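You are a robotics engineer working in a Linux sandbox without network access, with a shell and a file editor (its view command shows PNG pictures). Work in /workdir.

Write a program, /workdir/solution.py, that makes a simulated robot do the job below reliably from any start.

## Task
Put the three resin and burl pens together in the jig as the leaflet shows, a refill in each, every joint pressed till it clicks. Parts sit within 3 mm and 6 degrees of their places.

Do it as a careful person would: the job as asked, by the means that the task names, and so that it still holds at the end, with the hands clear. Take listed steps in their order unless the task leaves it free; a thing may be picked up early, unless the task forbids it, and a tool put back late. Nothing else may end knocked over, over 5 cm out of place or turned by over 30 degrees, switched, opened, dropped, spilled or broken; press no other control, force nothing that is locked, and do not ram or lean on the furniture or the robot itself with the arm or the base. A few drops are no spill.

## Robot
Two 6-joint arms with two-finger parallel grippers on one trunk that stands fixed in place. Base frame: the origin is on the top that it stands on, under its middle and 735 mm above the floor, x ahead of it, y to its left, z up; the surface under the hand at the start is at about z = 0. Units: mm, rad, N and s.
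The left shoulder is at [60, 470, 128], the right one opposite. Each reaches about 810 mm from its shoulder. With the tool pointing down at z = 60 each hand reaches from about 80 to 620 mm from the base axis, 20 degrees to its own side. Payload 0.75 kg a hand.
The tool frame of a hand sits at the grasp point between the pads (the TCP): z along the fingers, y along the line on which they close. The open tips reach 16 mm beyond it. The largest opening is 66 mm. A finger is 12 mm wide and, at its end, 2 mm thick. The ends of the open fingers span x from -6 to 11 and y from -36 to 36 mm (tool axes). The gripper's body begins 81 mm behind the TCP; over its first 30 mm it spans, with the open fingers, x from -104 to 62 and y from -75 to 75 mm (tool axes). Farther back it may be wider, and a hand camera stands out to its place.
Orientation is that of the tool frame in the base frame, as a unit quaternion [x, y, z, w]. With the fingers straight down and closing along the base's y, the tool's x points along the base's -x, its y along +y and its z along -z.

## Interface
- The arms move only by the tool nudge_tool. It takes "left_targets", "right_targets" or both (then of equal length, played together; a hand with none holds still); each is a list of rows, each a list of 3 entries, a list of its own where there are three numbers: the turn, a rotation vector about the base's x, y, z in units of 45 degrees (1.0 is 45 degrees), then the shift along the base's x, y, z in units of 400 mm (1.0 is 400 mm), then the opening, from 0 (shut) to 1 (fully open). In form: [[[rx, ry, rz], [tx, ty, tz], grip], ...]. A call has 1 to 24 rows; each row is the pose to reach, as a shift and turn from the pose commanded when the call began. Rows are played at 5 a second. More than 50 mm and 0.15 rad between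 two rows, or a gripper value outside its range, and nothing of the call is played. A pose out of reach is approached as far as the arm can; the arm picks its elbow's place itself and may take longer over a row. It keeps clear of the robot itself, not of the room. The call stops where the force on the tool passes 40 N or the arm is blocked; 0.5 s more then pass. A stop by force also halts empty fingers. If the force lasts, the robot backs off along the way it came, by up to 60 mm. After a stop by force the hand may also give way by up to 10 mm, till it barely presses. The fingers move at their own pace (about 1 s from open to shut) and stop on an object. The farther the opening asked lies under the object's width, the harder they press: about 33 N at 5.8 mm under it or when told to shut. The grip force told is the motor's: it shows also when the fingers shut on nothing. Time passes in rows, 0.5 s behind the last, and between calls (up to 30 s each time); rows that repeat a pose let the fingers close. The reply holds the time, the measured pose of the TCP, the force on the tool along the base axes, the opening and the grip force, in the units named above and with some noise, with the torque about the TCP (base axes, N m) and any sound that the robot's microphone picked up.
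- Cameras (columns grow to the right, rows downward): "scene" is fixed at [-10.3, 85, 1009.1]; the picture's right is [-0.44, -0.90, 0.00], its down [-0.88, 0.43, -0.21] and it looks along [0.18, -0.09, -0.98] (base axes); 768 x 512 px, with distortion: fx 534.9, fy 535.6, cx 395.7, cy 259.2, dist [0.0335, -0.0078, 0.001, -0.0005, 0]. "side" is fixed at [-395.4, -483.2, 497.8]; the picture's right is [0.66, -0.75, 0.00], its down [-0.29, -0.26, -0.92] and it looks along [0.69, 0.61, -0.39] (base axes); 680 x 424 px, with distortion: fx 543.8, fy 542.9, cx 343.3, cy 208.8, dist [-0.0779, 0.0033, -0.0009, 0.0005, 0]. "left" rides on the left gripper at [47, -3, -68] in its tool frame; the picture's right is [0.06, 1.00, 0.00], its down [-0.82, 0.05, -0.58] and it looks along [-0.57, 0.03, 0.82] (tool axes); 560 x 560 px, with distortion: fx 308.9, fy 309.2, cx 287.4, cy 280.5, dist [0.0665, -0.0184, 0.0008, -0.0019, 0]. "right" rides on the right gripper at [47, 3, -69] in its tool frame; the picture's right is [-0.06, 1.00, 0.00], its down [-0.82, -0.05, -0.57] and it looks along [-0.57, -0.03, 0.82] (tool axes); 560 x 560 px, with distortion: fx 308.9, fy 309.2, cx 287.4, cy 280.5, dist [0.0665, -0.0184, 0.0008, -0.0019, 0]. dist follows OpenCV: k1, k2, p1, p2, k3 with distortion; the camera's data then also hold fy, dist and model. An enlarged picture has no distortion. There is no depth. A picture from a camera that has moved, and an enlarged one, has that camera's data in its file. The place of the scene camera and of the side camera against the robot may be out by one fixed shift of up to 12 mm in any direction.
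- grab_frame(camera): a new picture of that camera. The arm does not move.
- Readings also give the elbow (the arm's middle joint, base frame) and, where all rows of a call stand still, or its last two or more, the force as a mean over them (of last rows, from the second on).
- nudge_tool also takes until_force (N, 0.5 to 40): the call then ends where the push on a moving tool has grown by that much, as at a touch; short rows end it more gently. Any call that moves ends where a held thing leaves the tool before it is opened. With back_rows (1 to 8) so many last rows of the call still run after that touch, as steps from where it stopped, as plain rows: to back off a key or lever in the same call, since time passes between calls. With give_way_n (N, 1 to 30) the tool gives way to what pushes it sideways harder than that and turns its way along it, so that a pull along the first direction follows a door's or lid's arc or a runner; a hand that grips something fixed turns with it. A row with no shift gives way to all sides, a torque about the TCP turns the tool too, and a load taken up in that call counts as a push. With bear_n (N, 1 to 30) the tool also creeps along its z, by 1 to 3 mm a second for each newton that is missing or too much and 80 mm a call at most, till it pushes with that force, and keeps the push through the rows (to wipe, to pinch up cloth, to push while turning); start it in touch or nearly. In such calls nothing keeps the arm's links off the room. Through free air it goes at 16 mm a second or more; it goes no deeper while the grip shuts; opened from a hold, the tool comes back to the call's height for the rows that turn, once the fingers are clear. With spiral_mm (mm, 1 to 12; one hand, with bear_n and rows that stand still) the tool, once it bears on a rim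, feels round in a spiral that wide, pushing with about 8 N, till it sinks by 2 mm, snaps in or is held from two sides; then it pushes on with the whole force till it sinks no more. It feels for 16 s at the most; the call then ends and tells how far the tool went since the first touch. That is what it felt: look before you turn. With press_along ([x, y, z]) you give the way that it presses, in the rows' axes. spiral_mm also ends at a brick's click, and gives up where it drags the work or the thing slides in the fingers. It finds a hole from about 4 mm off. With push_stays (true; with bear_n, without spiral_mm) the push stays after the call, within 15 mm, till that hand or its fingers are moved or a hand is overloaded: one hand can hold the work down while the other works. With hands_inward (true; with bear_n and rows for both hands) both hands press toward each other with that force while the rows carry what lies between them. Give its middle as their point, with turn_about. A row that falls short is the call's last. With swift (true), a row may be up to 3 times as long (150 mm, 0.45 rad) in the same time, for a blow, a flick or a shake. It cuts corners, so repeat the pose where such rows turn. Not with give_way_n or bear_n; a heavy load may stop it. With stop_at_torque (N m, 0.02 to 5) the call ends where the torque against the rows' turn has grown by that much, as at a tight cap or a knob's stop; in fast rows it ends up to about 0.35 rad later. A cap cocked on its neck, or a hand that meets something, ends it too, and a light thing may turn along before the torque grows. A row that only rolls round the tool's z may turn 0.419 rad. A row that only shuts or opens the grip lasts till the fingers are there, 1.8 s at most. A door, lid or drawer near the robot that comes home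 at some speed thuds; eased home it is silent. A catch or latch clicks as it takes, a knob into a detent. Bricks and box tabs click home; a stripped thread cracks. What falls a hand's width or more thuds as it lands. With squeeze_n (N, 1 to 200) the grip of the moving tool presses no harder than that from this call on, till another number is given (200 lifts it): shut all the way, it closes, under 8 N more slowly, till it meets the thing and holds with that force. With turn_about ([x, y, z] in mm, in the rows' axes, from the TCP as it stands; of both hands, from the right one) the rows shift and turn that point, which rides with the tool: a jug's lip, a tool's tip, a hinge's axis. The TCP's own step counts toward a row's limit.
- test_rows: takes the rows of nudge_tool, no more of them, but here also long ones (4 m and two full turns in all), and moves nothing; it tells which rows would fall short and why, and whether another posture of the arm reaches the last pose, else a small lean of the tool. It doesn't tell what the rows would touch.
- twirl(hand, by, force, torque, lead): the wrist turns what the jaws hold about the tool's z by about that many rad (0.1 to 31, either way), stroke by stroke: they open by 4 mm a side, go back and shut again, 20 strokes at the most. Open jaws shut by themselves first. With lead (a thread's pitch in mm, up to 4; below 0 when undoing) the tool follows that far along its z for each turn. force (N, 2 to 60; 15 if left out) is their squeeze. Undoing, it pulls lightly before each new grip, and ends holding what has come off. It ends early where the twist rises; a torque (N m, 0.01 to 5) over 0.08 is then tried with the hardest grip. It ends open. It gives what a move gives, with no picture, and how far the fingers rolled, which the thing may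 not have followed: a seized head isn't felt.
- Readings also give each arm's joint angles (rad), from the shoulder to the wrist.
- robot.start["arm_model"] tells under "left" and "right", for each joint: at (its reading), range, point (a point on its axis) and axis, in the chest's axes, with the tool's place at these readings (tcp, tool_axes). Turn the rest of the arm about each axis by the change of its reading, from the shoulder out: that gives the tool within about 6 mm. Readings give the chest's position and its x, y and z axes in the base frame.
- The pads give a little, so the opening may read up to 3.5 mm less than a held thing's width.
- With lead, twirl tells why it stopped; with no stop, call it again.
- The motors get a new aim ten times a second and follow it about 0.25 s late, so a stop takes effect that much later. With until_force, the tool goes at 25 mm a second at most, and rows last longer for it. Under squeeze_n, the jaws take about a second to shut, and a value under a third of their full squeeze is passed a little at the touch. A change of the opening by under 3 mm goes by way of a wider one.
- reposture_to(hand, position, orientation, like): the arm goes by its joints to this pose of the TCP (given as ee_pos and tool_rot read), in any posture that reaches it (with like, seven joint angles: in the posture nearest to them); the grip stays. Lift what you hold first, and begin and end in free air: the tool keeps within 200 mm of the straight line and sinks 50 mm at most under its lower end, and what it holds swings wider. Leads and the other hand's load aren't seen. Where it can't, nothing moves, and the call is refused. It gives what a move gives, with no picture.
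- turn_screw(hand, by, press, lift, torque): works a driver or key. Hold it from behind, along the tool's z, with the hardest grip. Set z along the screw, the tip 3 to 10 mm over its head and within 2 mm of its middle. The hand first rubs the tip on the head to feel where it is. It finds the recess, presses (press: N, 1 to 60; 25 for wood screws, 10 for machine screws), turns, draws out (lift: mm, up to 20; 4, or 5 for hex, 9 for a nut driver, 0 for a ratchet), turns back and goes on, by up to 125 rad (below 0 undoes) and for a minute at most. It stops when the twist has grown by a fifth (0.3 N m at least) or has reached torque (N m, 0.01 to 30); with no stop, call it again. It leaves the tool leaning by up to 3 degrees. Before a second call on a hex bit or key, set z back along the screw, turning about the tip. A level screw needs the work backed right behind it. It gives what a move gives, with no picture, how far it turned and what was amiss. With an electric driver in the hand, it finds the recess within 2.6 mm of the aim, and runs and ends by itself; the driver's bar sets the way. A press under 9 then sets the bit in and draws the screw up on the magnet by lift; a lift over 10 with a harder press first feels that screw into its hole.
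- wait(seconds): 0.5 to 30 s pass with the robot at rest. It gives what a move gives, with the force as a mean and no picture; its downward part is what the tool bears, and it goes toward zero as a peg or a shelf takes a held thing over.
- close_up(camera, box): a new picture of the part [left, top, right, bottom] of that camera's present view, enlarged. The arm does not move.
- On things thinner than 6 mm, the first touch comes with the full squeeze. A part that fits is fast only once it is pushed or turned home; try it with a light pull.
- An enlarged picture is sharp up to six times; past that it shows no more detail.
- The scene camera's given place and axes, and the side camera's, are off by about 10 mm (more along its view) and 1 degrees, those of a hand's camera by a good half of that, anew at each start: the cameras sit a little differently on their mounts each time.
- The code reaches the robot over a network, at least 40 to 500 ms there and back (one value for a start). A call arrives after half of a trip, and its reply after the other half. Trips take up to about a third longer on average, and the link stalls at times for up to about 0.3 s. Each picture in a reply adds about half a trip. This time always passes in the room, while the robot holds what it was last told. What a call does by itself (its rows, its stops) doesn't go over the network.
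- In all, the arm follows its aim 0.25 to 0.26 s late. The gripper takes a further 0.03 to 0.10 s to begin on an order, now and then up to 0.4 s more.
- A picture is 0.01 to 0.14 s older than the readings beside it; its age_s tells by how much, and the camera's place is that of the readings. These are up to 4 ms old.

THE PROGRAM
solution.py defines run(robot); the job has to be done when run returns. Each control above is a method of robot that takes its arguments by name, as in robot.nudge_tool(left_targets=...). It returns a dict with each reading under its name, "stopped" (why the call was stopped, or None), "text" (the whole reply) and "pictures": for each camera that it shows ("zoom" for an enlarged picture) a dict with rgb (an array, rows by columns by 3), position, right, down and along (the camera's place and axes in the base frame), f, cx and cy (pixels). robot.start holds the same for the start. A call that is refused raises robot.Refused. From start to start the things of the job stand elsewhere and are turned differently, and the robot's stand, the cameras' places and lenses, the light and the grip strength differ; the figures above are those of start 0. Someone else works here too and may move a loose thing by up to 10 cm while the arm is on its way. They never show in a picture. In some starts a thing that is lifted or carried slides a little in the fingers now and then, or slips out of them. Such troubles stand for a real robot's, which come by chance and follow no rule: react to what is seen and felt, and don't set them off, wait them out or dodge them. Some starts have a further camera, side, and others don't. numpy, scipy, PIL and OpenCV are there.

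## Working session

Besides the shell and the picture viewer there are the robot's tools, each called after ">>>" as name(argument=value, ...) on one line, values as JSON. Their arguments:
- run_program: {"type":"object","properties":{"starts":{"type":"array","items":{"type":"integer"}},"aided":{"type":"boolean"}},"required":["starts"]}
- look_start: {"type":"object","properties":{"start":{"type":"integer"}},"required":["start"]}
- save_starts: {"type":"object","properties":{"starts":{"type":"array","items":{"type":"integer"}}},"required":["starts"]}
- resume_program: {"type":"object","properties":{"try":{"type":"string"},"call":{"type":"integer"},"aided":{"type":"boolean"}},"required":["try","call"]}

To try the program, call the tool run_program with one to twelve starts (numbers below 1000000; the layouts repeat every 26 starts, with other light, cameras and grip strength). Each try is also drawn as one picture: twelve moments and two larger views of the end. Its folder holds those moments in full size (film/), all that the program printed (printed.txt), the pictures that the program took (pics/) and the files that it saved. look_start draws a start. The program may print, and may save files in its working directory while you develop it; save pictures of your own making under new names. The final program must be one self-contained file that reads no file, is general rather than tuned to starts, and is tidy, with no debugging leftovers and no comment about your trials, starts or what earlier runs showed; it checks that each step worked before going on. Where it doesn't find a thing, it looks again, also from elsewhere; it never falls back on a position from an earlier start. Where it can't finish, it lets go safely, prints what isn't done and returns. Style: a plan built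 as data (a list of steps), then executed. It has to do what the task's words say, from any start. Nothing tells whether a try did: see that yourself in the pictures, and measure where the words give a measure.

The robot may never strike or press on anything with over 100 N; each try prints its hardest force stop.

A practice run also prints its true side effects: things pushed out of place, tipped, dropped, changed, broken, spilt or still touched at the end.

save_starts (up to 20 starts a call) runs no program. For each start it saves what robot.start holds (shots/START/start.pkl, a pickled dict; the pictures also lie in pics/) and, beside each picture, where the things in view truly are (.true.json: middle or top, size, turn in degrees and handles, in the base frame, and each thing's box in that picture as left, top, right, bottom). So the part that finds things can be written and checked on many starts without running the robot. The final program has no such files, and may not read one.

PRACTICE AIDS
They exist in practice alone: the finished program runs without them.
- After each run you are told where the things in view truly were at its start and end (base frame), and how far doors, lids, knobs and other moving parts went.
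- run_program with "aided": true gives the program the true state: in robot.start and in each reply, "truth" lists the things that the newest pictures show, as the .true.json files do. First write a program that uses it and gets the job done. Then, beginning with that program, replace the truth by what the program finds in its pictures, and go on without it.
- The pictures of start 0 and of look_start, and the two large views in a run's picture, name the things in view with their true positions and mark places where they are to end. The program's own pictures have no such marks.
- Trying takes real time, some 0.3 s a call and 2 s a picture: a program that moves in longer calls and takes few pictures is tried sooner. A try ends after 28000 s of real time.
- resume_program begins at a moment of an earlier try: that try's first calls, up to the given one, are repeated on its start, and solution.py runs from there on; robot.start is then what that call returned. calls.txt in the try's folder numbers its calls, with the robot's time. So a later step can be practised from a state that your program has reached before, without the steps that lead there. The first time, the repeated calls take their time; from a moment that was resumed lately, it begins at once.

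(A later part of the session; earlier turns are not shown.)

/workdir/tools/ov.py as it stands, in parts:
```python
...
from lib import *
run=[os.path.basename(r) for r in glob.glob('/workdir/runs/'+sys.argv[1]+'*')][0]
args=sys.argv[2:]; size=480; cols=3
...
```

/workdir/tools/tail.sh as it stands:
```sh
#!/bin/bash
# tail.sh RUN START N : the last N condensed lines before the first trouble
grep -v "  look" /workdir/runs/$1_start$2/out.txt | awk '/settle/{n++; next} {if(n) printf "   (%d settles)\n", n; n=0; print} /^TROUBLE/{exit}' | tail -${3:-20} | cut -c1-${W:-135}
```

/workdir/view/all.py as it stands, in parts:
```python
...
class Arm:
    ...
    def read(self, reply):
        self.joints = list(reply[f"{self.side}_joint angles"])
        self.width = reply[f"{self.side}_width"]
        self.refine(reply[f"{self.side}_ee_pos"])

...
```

View /workdir/view/m.png

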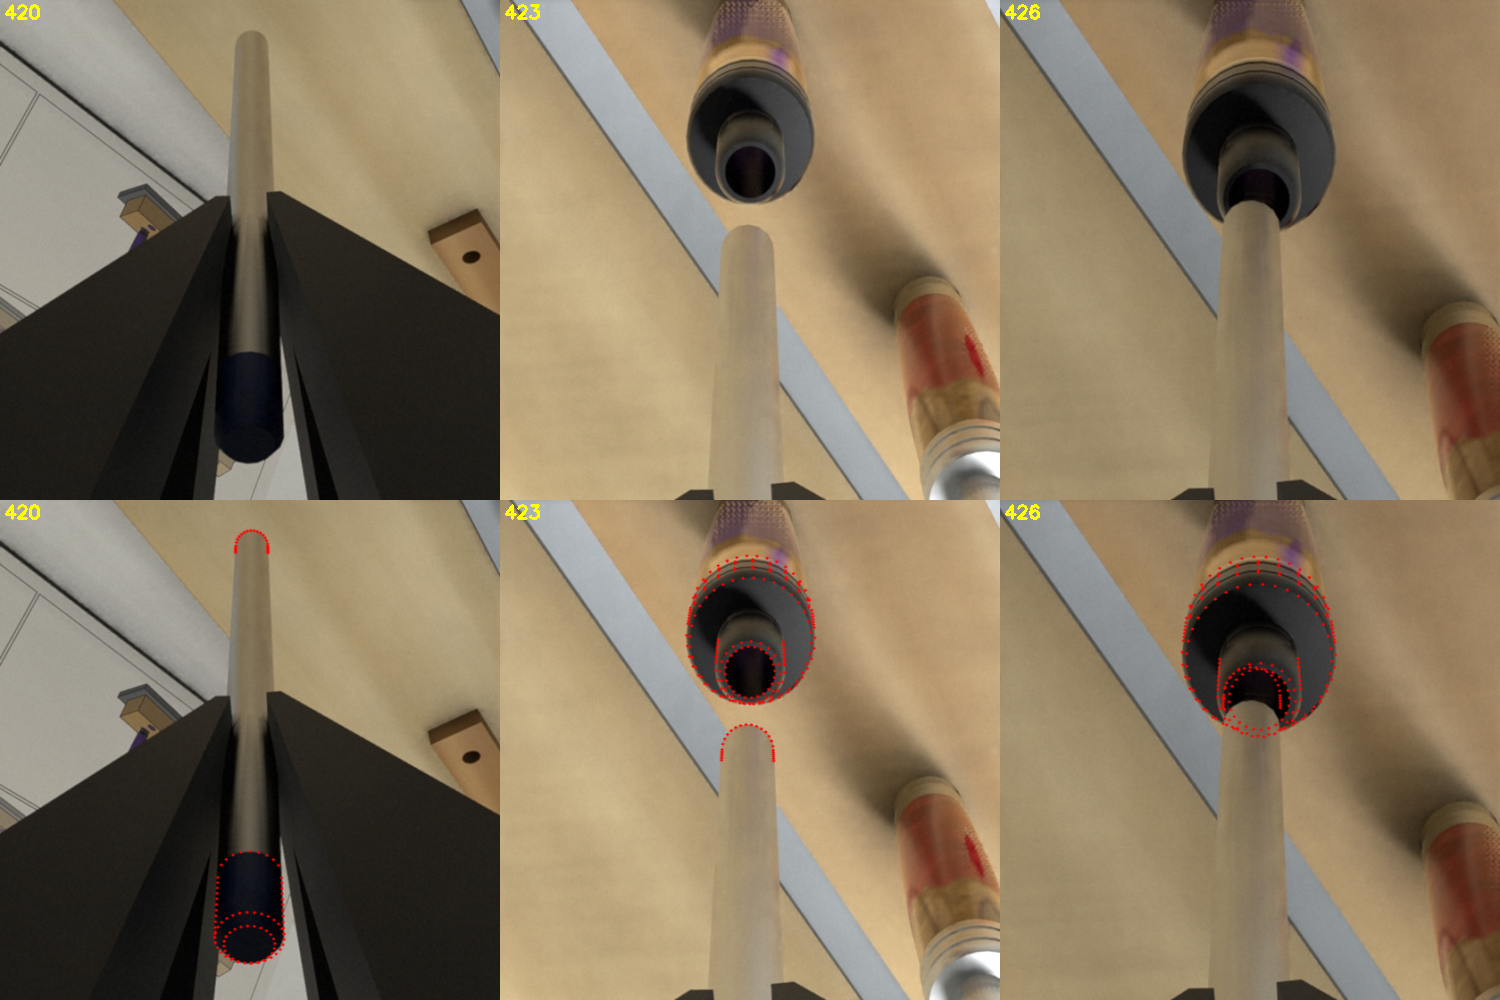

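```bash
cd /workdir && for p in "3 6" "5 7" "11 6" "7 12" "6 22" "4 4" "10 4"; do set -- $p; echo "== $1"; tools/tail.sh 040 $1 $2; done; echo; grep -A45 "silver band held" runs/040_start2/out.txt | grep -v "look\|settle" | cut -c1-130 | tail -24
```

```text
== 3
   fit 429 gold band 150/172 [-19.5  62.6 111.3] axis [-0.1 -0. ] moved [-0.1  0.4 -0.1]
   put roll 70 cost 0.0
   fit 431 held teal refill 24/35 [-20.5  62.3 159.7] axis [0.1 0.4] change [0.  0.3 0. ] [-0.3  0.   0.4]
   fit 431 gold band 7/27 [-19.1  62.4 111.3] axis [ 0.1 -0.1] moved [ 0.4 -0.3  0. ]
   fit 431 gold band 7/27 [-19.2  62.4 111.3] axis [ 0.1 -0.1] moved [ 0.4 -0.3  0. ]
TROUBLE teal refill its pen is not as it was
== 5
   (5 settles)
   fit 518 held purple refill 17/29 [-21.7 -64.7 149.7] axis [1.6 1.9] change [0.5 2.3 0. ] [-3.   0.7 -0.1]
   fit 518 black band 130/158 [-19.1 -61.8 111.6] axis [-0.1 -0.3] moved [-0.4  0.1  0. ]
   aim 2.9 4.1 askew
   (5 settles)
   fit 524 held purple refill 14/29 [-21.5 -64.8 148.4] axis [1.5 1.9] change [0.3 2.1 0. ] [-2.8  0.5 -0.1]
TROUBLE purple refill it slid in the fingers
== 11
   fit 410 held red refill 24/33 [-18.5  -2.2 164.6] axis [-0.1  0.4] change [-0.1  0.3  0. ] [-0.4 -0.1  0.5]
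   fit 410 silver band 157/179 [-19.6  -0.4 111.4] axis [-0.2 -0.5] moved [-0.7 -0.3 -0.2]
   aim 2.1 19.2 
   (1 settles)
   fit 412 held red refill 10/33 [-22.   -0.4 149.3] axis [2.  0.1] change [ 1.8  0.5 -0. ] [-0.6  2.8 -0.1]
TROUBLE red refill it slid in the fingers
== 7
   fit 167 red long barrel 110/151 [-132.3  242.2    8. ] axis [-57.3  -0.4] moved [-1.3  1.7 -0.2]
   fit 169 red long barrel 115/129 [-132.1  243.3    7.9] axis [-57.3  -0. ] moved [ 0.2  1.5 -0.8]
   (1 settles)
   width 13.7 hold error [-0.3  0.8 -0.1]
== checkpoint 173 red long barrel held cpu 51
   put roll -90 cost 0.18
   fit 177 held red long barrel 62/78 [-66.9  26.1 140.6] axis [ -0.7 -36.4] change [ 0.2 -0.6 -0. ] [0.4 0.4 0.7]
   fit 177 jig 69/74 [0.  0.3 0.1] axis [0. 0.] -0.1
   fit 178 silver nib 102/118 [-18.9   0.2  28.4] axis [-0.2  0.2] moved [-0.2 -0.5  0.3]
   put roll -90 cost 0.2
   fit 180 held red long barrel 17/58 [-17.6  -1.3  84.3] axis [-0.2  1.9] change [-0.1 -1.7  0. ] [ 1.3 -0.   1.5]
TROUBLE red long barrel it slid in the fingers
== 6
   bear 6 [-1.6 -0.8  5.4] [-2.3 -0.4] [ 3.5 -1.8 -1.4  1.   3.7  1.6] 13.7
   bear 9 [-1.6 -0.4  4.3] [-2.3 -0.4] [ 3.4 -0.  -3.1 -0.1  5.1  3. ] 13.7
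   bear 12 [-1.6 -0.7  3.1] [-0.4  0. ] [  5.3  -0.5  -4.9   5.    7.5 -11.9] 13.7
   ! call 229 ['heard: snap'] None
   bear 14 [-1.4 -0.3 -0.1] [ 0.1 -0.2] [ 3.8 -4.9 -3.7  4.9  5.9 -3.9] 13.7
   bear 16 [-1.3 -0.3 -0.5] [ 0.1 -0.2] [ 3.5 -0.3 -0.9 -2.9  2.9  5.9] 13.7
   bear 14 [-1.1 -0.4 -0.5] [ 0.2 -0.1] [ 1.8 -1.3  1.2 -1.4 -1.   5.7] 13.7
   bear 3 [-1.1 -0.3 -0.5] [ 0.4 -0. ] [ 0.2 -2.1  2.   0.7 -4.6  3.9] 13.7
   bear 0 [-0.2 -0.6  0. ] [ 0.2 -0. ] [ 0.6 -1.6  3.  -1.2 -1.2  5.7] 13.7
   (1 settles)
   fit 236 teal long barrel 95/129 [-20.1  62.7  62.2] axis [-2.1 -0.9] moved [-3.2 -0.5  0.2]
   stands [-3.2 -0.5  0.2]
   (1 settles)
   width 13.7 hold error [-0.5 -0.6 -0.7]
   (3 settles)
   fit 245 teal long barrel 100/129 [-19.1  61.3  62.3] axis [-2.9 -2. ] moved [-3.1 -2.9  0.2]
   stands [-3.1 -2.9  0.2]
   (3 settles)
   width 13.7 hold error [0.1 0.5 0.3]
   (15 settles)
   fit 269 teal long barrel 54/153 [-18.9  62.   62.3] axis [-1.2 -0.7] moved [-1.1 -0.9  0.3]
TROUBLE teal long barrel it is not in its seat
== 4
== checkpoint 179 purple long barrel cpu 22
   take purple long barrel right (42, 0, 0) roll 45 cost 0.01
   fit 183 purple long barrel 69/151 [70.1 -1.  17.6] axis [-0.   0.1] moved [-0.9  0.  -0.2]
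TROUBLE purple long barrel it is not where it was
== 10
== checkpoint 104 teal long barrel cpu 20
   take teal long barrel left (42, 52, 0) roll 180 cost 3.49
   fit 110 teal long barrel 60/151 [-110.5  301.8    8. ] axis [-57.2   2.3] moved [-0.6 -0.3 -0.8]
TROUBLE teal long barrel it is not where it was

   dip [-1.  -0.  -4.3]
   ! call 276 ['heard: snap'] None
   bear 3 [-0.6 -0.2 -1.3] [ 0.1 -0.6] [ 1.8 -9.9  2.6 -2.  -2.5  0.7] 15.6
   bear 5 [-0.2 -1.3 -1.2] [-0.1  0.1] [ 1.8 -2.6  4.7 -2.2  0.1  0.9] 15.6
   bear 3 [-0.4 -1.4 -1.2] [-0.   0.1] [ 1.6 -2.3  3.5 -0.2  1.3  0.9] 15.6
   bear 3 [-0.4 -1.3 -1.2] [-0.   0.1] [ 1.5 -2.2  3.4 -0.2  1.1  0.9] 15.6
   bear 0 [-0.7 -0.4 -1.3] [ 0.1 -0.1] [ 1.5 -2.3  4.7 -0.3 -4.6  0.9] 15.6
   fit 283 silver band 145/167 [-18.4  -1.  111.2] axis [0.1 0. ] moved [ 0.2 -0.1 -0.8]
   stands [ 0.2 -0.1 -0.8]
== checkpoint 283 black band cpu 27
   take black band right (np.float64(17.051329814649893), 36, 0) roll 60 cost 2.11
   fit 290 black band 87/169 [ 72.7 211.4  20.8] axis [0.1 0.1] moved [-0.2 -0.6 -0.2]
   fit 292 black band 136/166 [ 73.3 212.2  20. ] axis [-0.2 -0.4] moved [ 0.4  0.6 -0.8]
   width 14.6 hold error [-0.2  0.6 -1.1]
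== checkpoint 298 black band held cpu 29
   put roll 40 cost 0.07
   fit 301 held black band 101/136 [  11.4 -116.1  202.9] axis [13.4 11.3] change [ 0.1 -7.   0. ] [3.  0.1 0.9]
   fit 301 jig 201/225 [ 0.3 -0.5 -0.1] axis [-0. -0.] 0.1
   fit 302 purple long barrel 137/151 [-18.3 -62.3  62.3] axis [-0.2 -0.3] moved [0.3 1.3 0.3]
   put roll 60 cost 0.0
   fit 304 held black band 84/142 [-18.8 -62.2 135.2] axis [-0.6 -0.9] change [-0.2 -0.7 -0. ] [ 0.7 -0.1 -2. ]
   fit 304 purple long barrel 111/152 [-18.3 -63.   62.1] axis [ 0.  -0.4] moved [ 0.3 -0.8 -0.2]
   aim 1.5 15.1 
   fit 307 held black band 90/141 [-18.2 -64.6 123.8] axis [0.6 0.9] change [0.1 0.5 0. ] [-0.1  0.1 -0.1]
```

```bash
cd /workdir && cat > tools/ovm.py <<'E'
"""ovm.py [-s -c] run:call ... : montage across runs"""
import sys,subprocess,cv2,numpy as np
a=sys.argv[1:]; size=400; cols=4
while a[0][0]=='-':
    o=a.pop(0)
    if o[1]=='s': size=int(o[2:])
    else: cols=int(o[2:])
ims=[]
for x in a:
    r,c=x.split(':'); r=r.replace('/','_start')
    sys.argv=['ov',r,f'-s{size}',c]; exec(open('/workdir/tools/ov.py').read().replace("+sys.argv[1]+'*'","+sys.argv[1]+('' if 'start' in sys.argv[1] else '*')"),g:={})
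    im=cv2.imread('/workdir/view/m.png'); cv2.putText(im,r[-7:],(60,18),0,.6,(0,255,255),2); ims.append(im)
while len(ims)%cols: ims.append(ims[0]*0)
cv2.imwrite('/workdir/view/m.png',np.vstack([np.hstack(ims[i:i+cols]) for i in range(0,len(ims),cols)]))
E
python3 tools/ovm.py -s400 -c4 040/3:431 040/11:412 040/7:180 040/7:177 040/6:269 040/6:245 040/4:183 040/10:110; grep -B3 -A3 "fit 183" runs/040_start4/out.txt | cut -c1-140;  grep -B3 -A1 "fit 110" runs/040_start10/out.txt | cut -c1-140
```

```text
== checkpoint 179 purple long barrel cpu 22
   take purple long barrel right (42, 0, 0) roll 45 cost 0.01
   look 183 right 118/121 [-0.  -0.   0.1] [-0.1 -0.  -0.2]
   fit 183 purple long barrel 69/151 [70.1 -1.  17.6] axis [-0.   0.1] moved [-0.9  0.  -0.2]
TROUBLE purple long barrel it is not where it was
== checkpoint 183 trouble cpu 22
Traceback (most recent call last):
== checkpoint 104 teal long barrel cpu 20
   take teal long barrel left (42, 52, 0) roll 180 cost 3.49
   look 110 left 62/64 [ 0.2 -0.3  0.2] [-1.2  0.4 -0.1]
   fit 110 teal long barrel 60/151 [-110.5  301.8    8. ] axis [-57.2   2.3] moved [-0.6 -0.3 -0.8]
TROUBLE teal long barrel it is not where it was
```

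View /workdir/view/m.png

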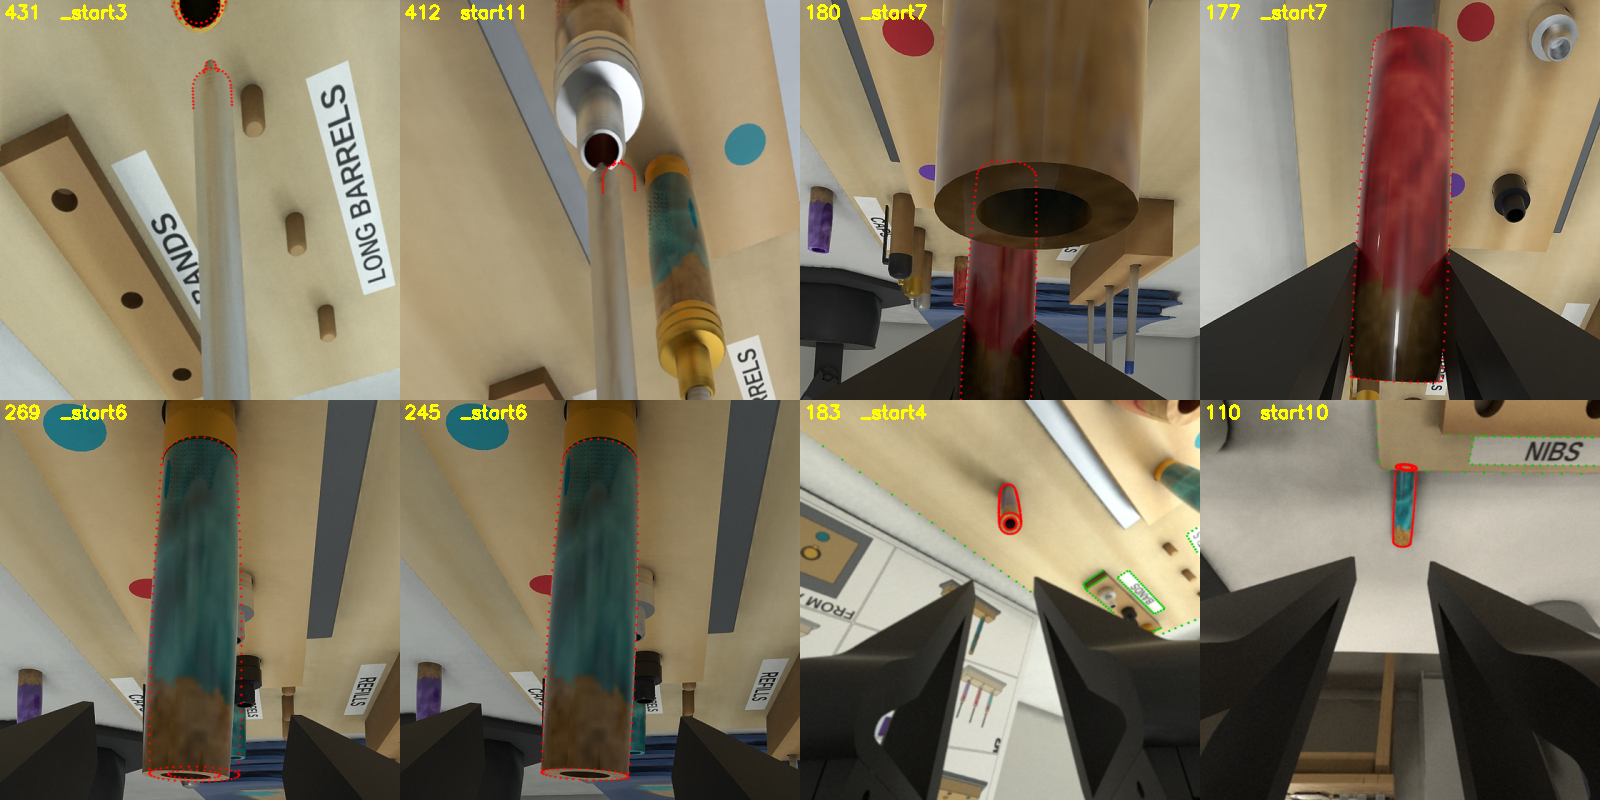

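```bash
cd /workdir && wc -l src/*.py tools/*.py && cat src/a_geometry.py src/b_picture.py
```

```text
   121 src/a_geometry.py
   211 src/b_picture.py
   148 src/c_board.py
   140 src/d_kinematics.py
    30 src/e_fingers.py
   129 src/f_shapes.py
   261 src/g_arm.py
   128 src/h_sight.py
   104 src/i_space.py
   309 src/j_bench.py
   146 src/k_plan.py
   293 src/l_work.py
    39 src/m_run.py
    99 tools/ba.py
    33 tools/chr.py
    72 tools/dev.py
    10 tools/ed.py
    12 tools/fing.py
    11 tools/fl.py
    33 tools/kin0.py
    51 tools/lib.py
    12 tools/lifts.py
    13 tools/mk.py
    17 tools/mont.py
    10 tools/mv.py
    29 tools/ov.py
    14 tools/ovm.py
    43 tools/shape.py
    11 tools/t1.py
    25 tools/t2.py
    20 tools/t3.py
     7 tools/t4.py
     7 tools/t5.py
    43 tools/t6.py
     8 tools/t7.py
    21 tools/t8.py
    14 tools/tq.py
  2674 total
"""Assemble the three pens in the jig, as the leaflet shows.

All places are in the board's frame (mm): x away from the robot, y to its left, z up from the
table.  Every picture is matched against a model of the board, which tells where its camera truly
is and keeps each arm calibrated.  Parts are measured in the same way, as turned shapes.
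"""
import math
import re
from dataclasses import dataclass
from itertools import permutations, product

import cv2
import numpy as np
from scipy.spatial.transform import Rotation

# ------------------------------------------------------------------------------------ geometry

UP = np.array([0.0, 0.0, 1.0])


def turn(vector):
    return cv2.Rodrigues(np.asarray(vector, float))[0]


def turn_vector(matrix):
    return Rotation.from_matrix(matrix).as_rotvec()


def unit(vectors):
    return vectors / (np.linalg.norm(vectors, axis=-1, keepdims=True) + 1e-12)


def pose(position=(0.0, 0.0, 0.0), rotation=None):
    matrix = np.eye(4)
    matrix[:3, 3] = position
    if rotation is not None:
        matrix[:3, :3] = rotation
    return matrix


def inverse(frame):
    return pose(-frame[:3, :3].T @ frame[:3, 3], frame[:3, :3].T)


def carry(frame, points):
    return np.asarray(points, float) @ frame[:3, :3].T + frame[:3, 3]


def stepped(frame, step):
    """The frame after a step (turn, shift) given in its own axes."""
    return frame @ pose(step[3:], turn(step[:3]))


def step_between(start, end):
    relative = inverse(start) @ end
    return np.r_[turn_vector(relative[:3, :3]), relative[:3, 3]]


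def shifted(frame, shift):
    return pose(shift) @ frame


def blend(start, end, share):
    return stepped(start, step_between(start, end) * share)


def lean(frame):
    """Angle of the frame's z against the vertical, in degrees."""
    return math.degrees(math.acos(np.clip(frame[2, 2], -1, 1)))


def level(frame):
    """The frame put flat on the table."""
    return pose((*frame[:2, 3], 0), turn([0, 0, math.atan2(frame[1, 0], frame[0, 0])]))


def frame_along(position, axis, heading=(1.0, 0.0, 0.0)):
    """A frame with z along the axis and x as near to the heading as it can be."""
    z = unit(np.asarray(axis, float))
    y = np.cross(z, heading)
    y = unit(y if np.linalg.norm(y) > 1e-3 else np.cross(z, [0.3, 0.5, 0.8]))
    return pose(position, np.column_stack([np.cross(y, z), y, z]))


def hand_pose(position, heading, tilt=0.0):
    """The tool pointing down, its camera behind it as seen along the heading (degrees).

    A tilt swings the fingers forward along the heading, so that the camera comes down.
    """
    rotation = turn([0, 0, math.radians(heading)]) @ turn([0, -math.radians(tilt), 0])
    return pose(position, rotation @ np.diag([-1.0, 1.0, -1.0]))


def rolled(frame, degrees):
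    """The frame turned about its own z."""
    return frame @ pose(rotation=turn(UP * math.radians(degrees)))


def advanced(frame, distance):
    """The frame moved along its own z."""
    return frame @ pose(UP * distance)


def heading_of(tool):
    """The way (degrees) that the hand's camera looks, as seen from above."""
    ahead = tool[:3, :3] @ (-1, 0, 0.6)
    return math.degrees(math.atan2(ahead[1], ahead[0]))


def spread(turn_deg, shift_mm, pivot=(0.0, 0.0, 0.0), axes=np.eye(3)):
    """Information matrix of a pose known to these standard deviations.

    They hold for turns about the pivot, and along the axes; both are given in the pose's own frame.
    """
    sigma = np.r_[np.radians(np.broadcast_to(turn_deg, 3)), np.broadcast_to(shift_mm, 3)]
    at_pivot = np.eye(6)
    at_pivot[3:, :3] = np.cross(np.eye(3), pivot).T
    scaled = np.kron(np.eye(2), axes.T) @ at_pivot / sigma[:, None]
    return scaled.T @ scaled


# ------------------------------------------------------------------------------------ pictures

def chroma(rgb):
    """Red against green and blue against green."""
    levels = np.log(np.asarray(rgb, np.float32) + 6)
    return levels[..., ::2] - levels[..., 1:2]


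class Picture:
    """A camera picture with its lens.  `told` is the reported camera pose, `pose` the true one."""

    def __init__(self, data, balance=1.0):
        self.rgb = np.asarray(data["rgb"])
        self.smooth = cv2.GaussianBlur((self.rgb * balance).astype(np.float32), (0, 0), 0.7)
        self.size = np.array(self.rgb.shape[1::-1])
        self.focal = np.array([data["f"], data.get("fy", data["f"])], float)
        self.centre = np.array([data["cx"], data["cy"]], float)
        self.distortion = np.array(data.get("dist", np.zeros(5)), float)
        axes = np.column_stack([data["right"], data["down"], data["along"]])
        self.told = pose(data["position"], Rotation.from_matrix(axes).as_matrix())
        self.pose = self.told.copy()
        self.hidden = np.zeros(self.rgb.shape[:2], np.uint8)
        self.edge_maps = {}

    def pixels(self, points):
        """Pixels of points given in the camera's own frame."""
        depth = np.maximum(points[..., 2], 1.0)
        x, y = points[..., 0] / depth, points[..., 1] / depth
        k1, k2, p1, p2, _ = self.distortion
        r2 = np.minimum(x * x + y * y, 2.2)
        gain = 1 + k1 * r2 + k2 * r2 * r2
        bent = np.stack([x * gain + 2 * p1 * x * y + p2 * (r2 + 2 * x * x),
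                         y * gain + 2 * p2 * x * y + p1 * (r2 + 2 * y * y)], -1)
        return bent * self.focal + self.centre

    def project(self, points):
        return self.pixels(carry(inverse(self.pose), points))

    def rays(self, pixels):
        lens = np.array([[self.focal[0], 0, self.centre[0]], [0, self.focal[1], self.centre[1]],
                         [0, 0, 1]])
        flat = cv2.undistortPoints(np.asarray(pixels, float).reshape(-1, 1, 2), lens,
                                   self.distortion).reshape(-1, 2)
        return unit(np.column_stack([flat, np.ones(len(flat))])) @ self.pose[:3, :3].T

    def on_level(self, pixels, height):
        rays, eye = self.rays(pixels), self.pose[:3, 3]
        return eye + rays * ((height - eye[2]) / np.minimum(rays[:, 2:], -1e-3))

    def shows(self, pixels, border=3):
        inside = np.all((pixels > border) & (pixels < self.size - 1 - border), axis=-1)
        column, row = np.moveaxis(np.where(inside[..., None], pixels, 0).astype(int), -1, 0)
        return inside & (self.hidden[row, column] == 0)

    def sample(self, pixels, image=None):
        grid = np.asarray(pixels, np.float32)
        rows = grid.reshape(-1, grid.shape[-2], 2)
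        values = cv2.remap(self.smooth if image is None else image, rows, None, cv2.INTER_LINEAR,
                           borderMode=cv2.BORDER_REPLICATE)
        return values.reshape(*grid.shape[:-1], -1)

    def patch(self, pixels, margin=0):
        """A mask of the convex hull of these pixels."""
        hull = cv2.convexHull(np.clip(pixels, -1e4, 1e4).astype(np.int32))
        mask = cv2.fillConvexPoly(np.zeros_like(self.hidden), hull, 1)
        return cv2.polylines(mask, [hull], True, 1, max(1, int(2 * margin)))

    def hide(self, pixels, margin=3):
        self.hidden |= self.patch(pixels, margin)

    def edges(self, shrink):
        """How much of an edge there is, from 0 to 1, across each of eight directions."""
        if shrink not in self.edge_maps:
            rows, columns = self.size[::-1] // shrink
            small = cv2.resize(self.smooth[:rows * shrink, :columns * shrink], (columns, rows),
                               interpolation=cv2.INTER_AREA)
            dx, dy = (cv2.Sobel(np.log(small + 10), -1, *order) for order in ((1, 0), (0, 1)))
            change = [np.linalg.norm(dx * math.cos(angle) + dy * math.sin(angle), axis=-1)
                      for angle in np.arange(8) * math.pi / 8]
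            self.edge_maps[shrink] = [
                cv2.GaussianBlur(np.clip((change[i] - 0.8 * change[i - 4]) / 0.6, 0, 1), (0, 0), 0.8)
                for i in range(8)]
        return self.edge_maps[shrink]


@dataclass
class Outline:
    """Points on a model's visible edges, in the model's frame.

    Seen from the camera, the body lies to the left of the tangent.  `contrast` weighs the colour
    channels so that the sum rises into the body; all zeros stand for any change of colour.
    """
    points: np.ndarray
    tangents: np.ndarray
    contrast: np.ndarray


@dataclass
class Match:
    pose: np.ndarray          # of the model, in the camera's frame
    information: np.ndarray   # what the picture alone tells about a step of that pose
    found: int                # edge points that fit
    expected: int             # edge points that should show

    @property
    def share(self):
        return self.found / max(self.expected, 1)


def edge_profiles(picture, model_pose, outline, reach):
    """Edge strength across each shown outline point: points, pixels, normals, offsets, strength."""
    seen = carry(model_pose, outline.points)
    pixels = picture.pixels(seen)
    keep = picture.shows(pixels) & (seen[:, 2] > 15)
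    points, pixels, contrast = outline.points[keep], pixels[keep], outline.contrast[keep]
    along = unit(picture.pixels(carry(model_pose, points + 0.05 * outline.tangents[keep])) - pixels)
    across = np.column_stack([along[:, 1], -along[:, 0]])
    offsets = np.arange(-reach - 1.0, reach + 1.01, 0.5)
    if not len(points):
        return points, pixels, across, offsets[1:-1], np.zeros((0, len(offsets) - 2))
    line = pixels[:, None] + across[:, None] * offsets[:, None]
    colour = sum(picture.sample(line + side * along[:, None]) for side in (-1.5, 0, 1.5)) / 3
    change = (colour[:, 2:] - colour[:, :-2]) / (colour.mean(1, keepdims=True) + 8)
    strength = np.where(contrast.any(1)[:, None], np.einsum("nsc,nc->ns", change, contrast),
                        np.sqrt((change ** 2).mean(2)))
    return points, pixels, across, offsets[1:-1], strength


def pose_slopes(picture, model_pose, points, across):
    """How far each point moves across its edge, in pixels, for a step of the model's pose."""
    here = picture.pixels(carry(model_pose, points))
    sizes = np.array([1e-4] * 3 + [1e-2] * 3)
    moved = [picture.pixels(carry(stepped(model_pose, step), points)) for step in np.diag(sizes)]
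    return np.column_stack([((there - here) * across).sum(1) for there in moved]) / sizes


def match_edges(picture, outline_for, guess, trust, reaches, start=None, noise=0.5, worth=200):
    """Fit a model's pose in the camera's frame to the picture's edges.

    `trust` is the information matrix of the guess, `reaches` the search widths (pixels) from
    coarse to fine, and `outline_for(eye)` gives the edges visible from a point of the model's frame.
    All edge points together count as `worth` independent ones at the most.
    """
    current = guess if start is None else start
    result = Match(current, np.zeros((6, 6)), 0, 0)
    for reach in reaches:
        outline = outline_for(inverse(current)[:3, 3])
        points, pixels, across, offsets, strength = edge_profiles(picture, current, outline, reach)
        rows = np.arange(len(points))
        favoured = np.minimum(strength, 0.12 + 0.25 * strength) * np.exp(-0.7 * (offsets / reach) ** 2)
        peaks = (strength[:, 1:-1] >= strength[:, :-2]) & (strength[:, 1:-1] >= strength[:, 2:])
        best = (favoured[:, 1:-1] * peaks).argmax(1) + 1
        before, peak, after = (strength[rows, best + side] for side in (-1, 0, 1))
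        sharp = (peak > 0.025) & (peak >= before) & (peak >= after)
        if sharp.sum() < 8:
            return Match(current, np.zeros((6, 6)), 0, len(points))
        offset = offsets[best] + 0.25 * (before - after) / np.minimum(before - 2 * peak + after, -1e-6)
        targets = (pixels + across * offset[:, None])[sharp]
        points, across = points[sharp], across[sharp]
        width = max(noise, reach / 6)
        for _ in range(4):
            misses = ((targets - picture.pixels(carry(current, points))) * across).sum(1)
            slopes = pose_slopes(picture, current, points, across)
            weights = min(0.25, worth / len(points)) / (width ** 2 + misses ** 2)
            information = slopes.T @ (slopes * weights[:, None])
            pull = slopes.T @ (weights * misses) - trust @ step_between(guess, current)
            current = stepped(current, np.linalg.solve(information + trust, pull))
        result = Match(current, information, int((np.abs(misses) < 1.6 * width).sum()), len(rows))
    return result


def slide(picture, outline_for, guess, trust):
    """Slide a model's outline over the picture: its best score, and the pose in the camera's frame."""
    outline = outline_for(inverse(guess)[:3, 3])
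    pixels = picture.pixels(carry(guess, outline.points))
    shown = picture.shows(pixels)
    if shown.sum() < 12:
        return 0.0, guess
    points, pixels = outline.points[shown], pixels[shown]
    along = picture.pixels(carry(guess, points + 0.05 * outline.tangents[shown])) - pixels
    directions = np.round(np.arctan2(-along[:, 0], along[:, 1]) * 8 / math.pi).astype(int) % 8
    middle = points.mean(0)
    slopes = pose_slopes(picture, guess, np.array([middle, middle]), np.eye(2))
    gain = np.linalg.solve(trust, slopes.T)
    wander = slopes @ gain
    shrink = max(1, round(0.4 * picture.focal[0] / carry(guess, middle)[2]))
    span = int(np.clip(3 * math.sqrt(wander.diagonal().max()) / shrink, 2, 120))
    maps = [np.pad(edges, span + 1, constant_values=0.15) for edges in picture.edges(shrink)]
    score = sum(maps[direction][row + 1:row + 2 * span + 2, column + 1:column + 2 * span + 2]
                for direction, (column, row) in zip(directions, (pixels // shrink).astype(int)))
    shifts = np.stack(np.meshgrid(*[np.arange(-span, span + 1) * shrink] * 2), -1).reshape(-1, 2)
    score = score.ravel() / len(points) - 0.008 * (shifts @ np.linalg.inv(wander) * shifts).sum(1)
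    return score.max(), stepped(guess, gain @ np.linalg.solve(wander, shifts[score.argmax()]))


def locate(picture, outline_for, guess, trust, starts=None, worth=15):
    """Fit a model near a guess.  The poses, also that of the match, are in the board's frame."""
    def seen(frame):
        return inverse(picture.pose) @ frame

    scale = picture.focal[0] / max(seen(guess)[2, 3], 60)
    noise = max(0.5, 0.08 * scale)
    reaches = [max(noise * 4, scale * reach) for reach in (2.0, 1.2, 0.7, 0.4, 0.3)]
    slid = sorted((slide(picture, outline_for, seen(start), trust) for start in starts or [guess]),
                  key=lambda scored: -scored[0])
    match = max((match_edges(picture, outline_for, seen(guess), trust, reaches, start, noise, worth)
                 for _, start in slid[:3]), key=lambda match: match.found)
    match.pose = picture.pose @ match.pose
    return match
```

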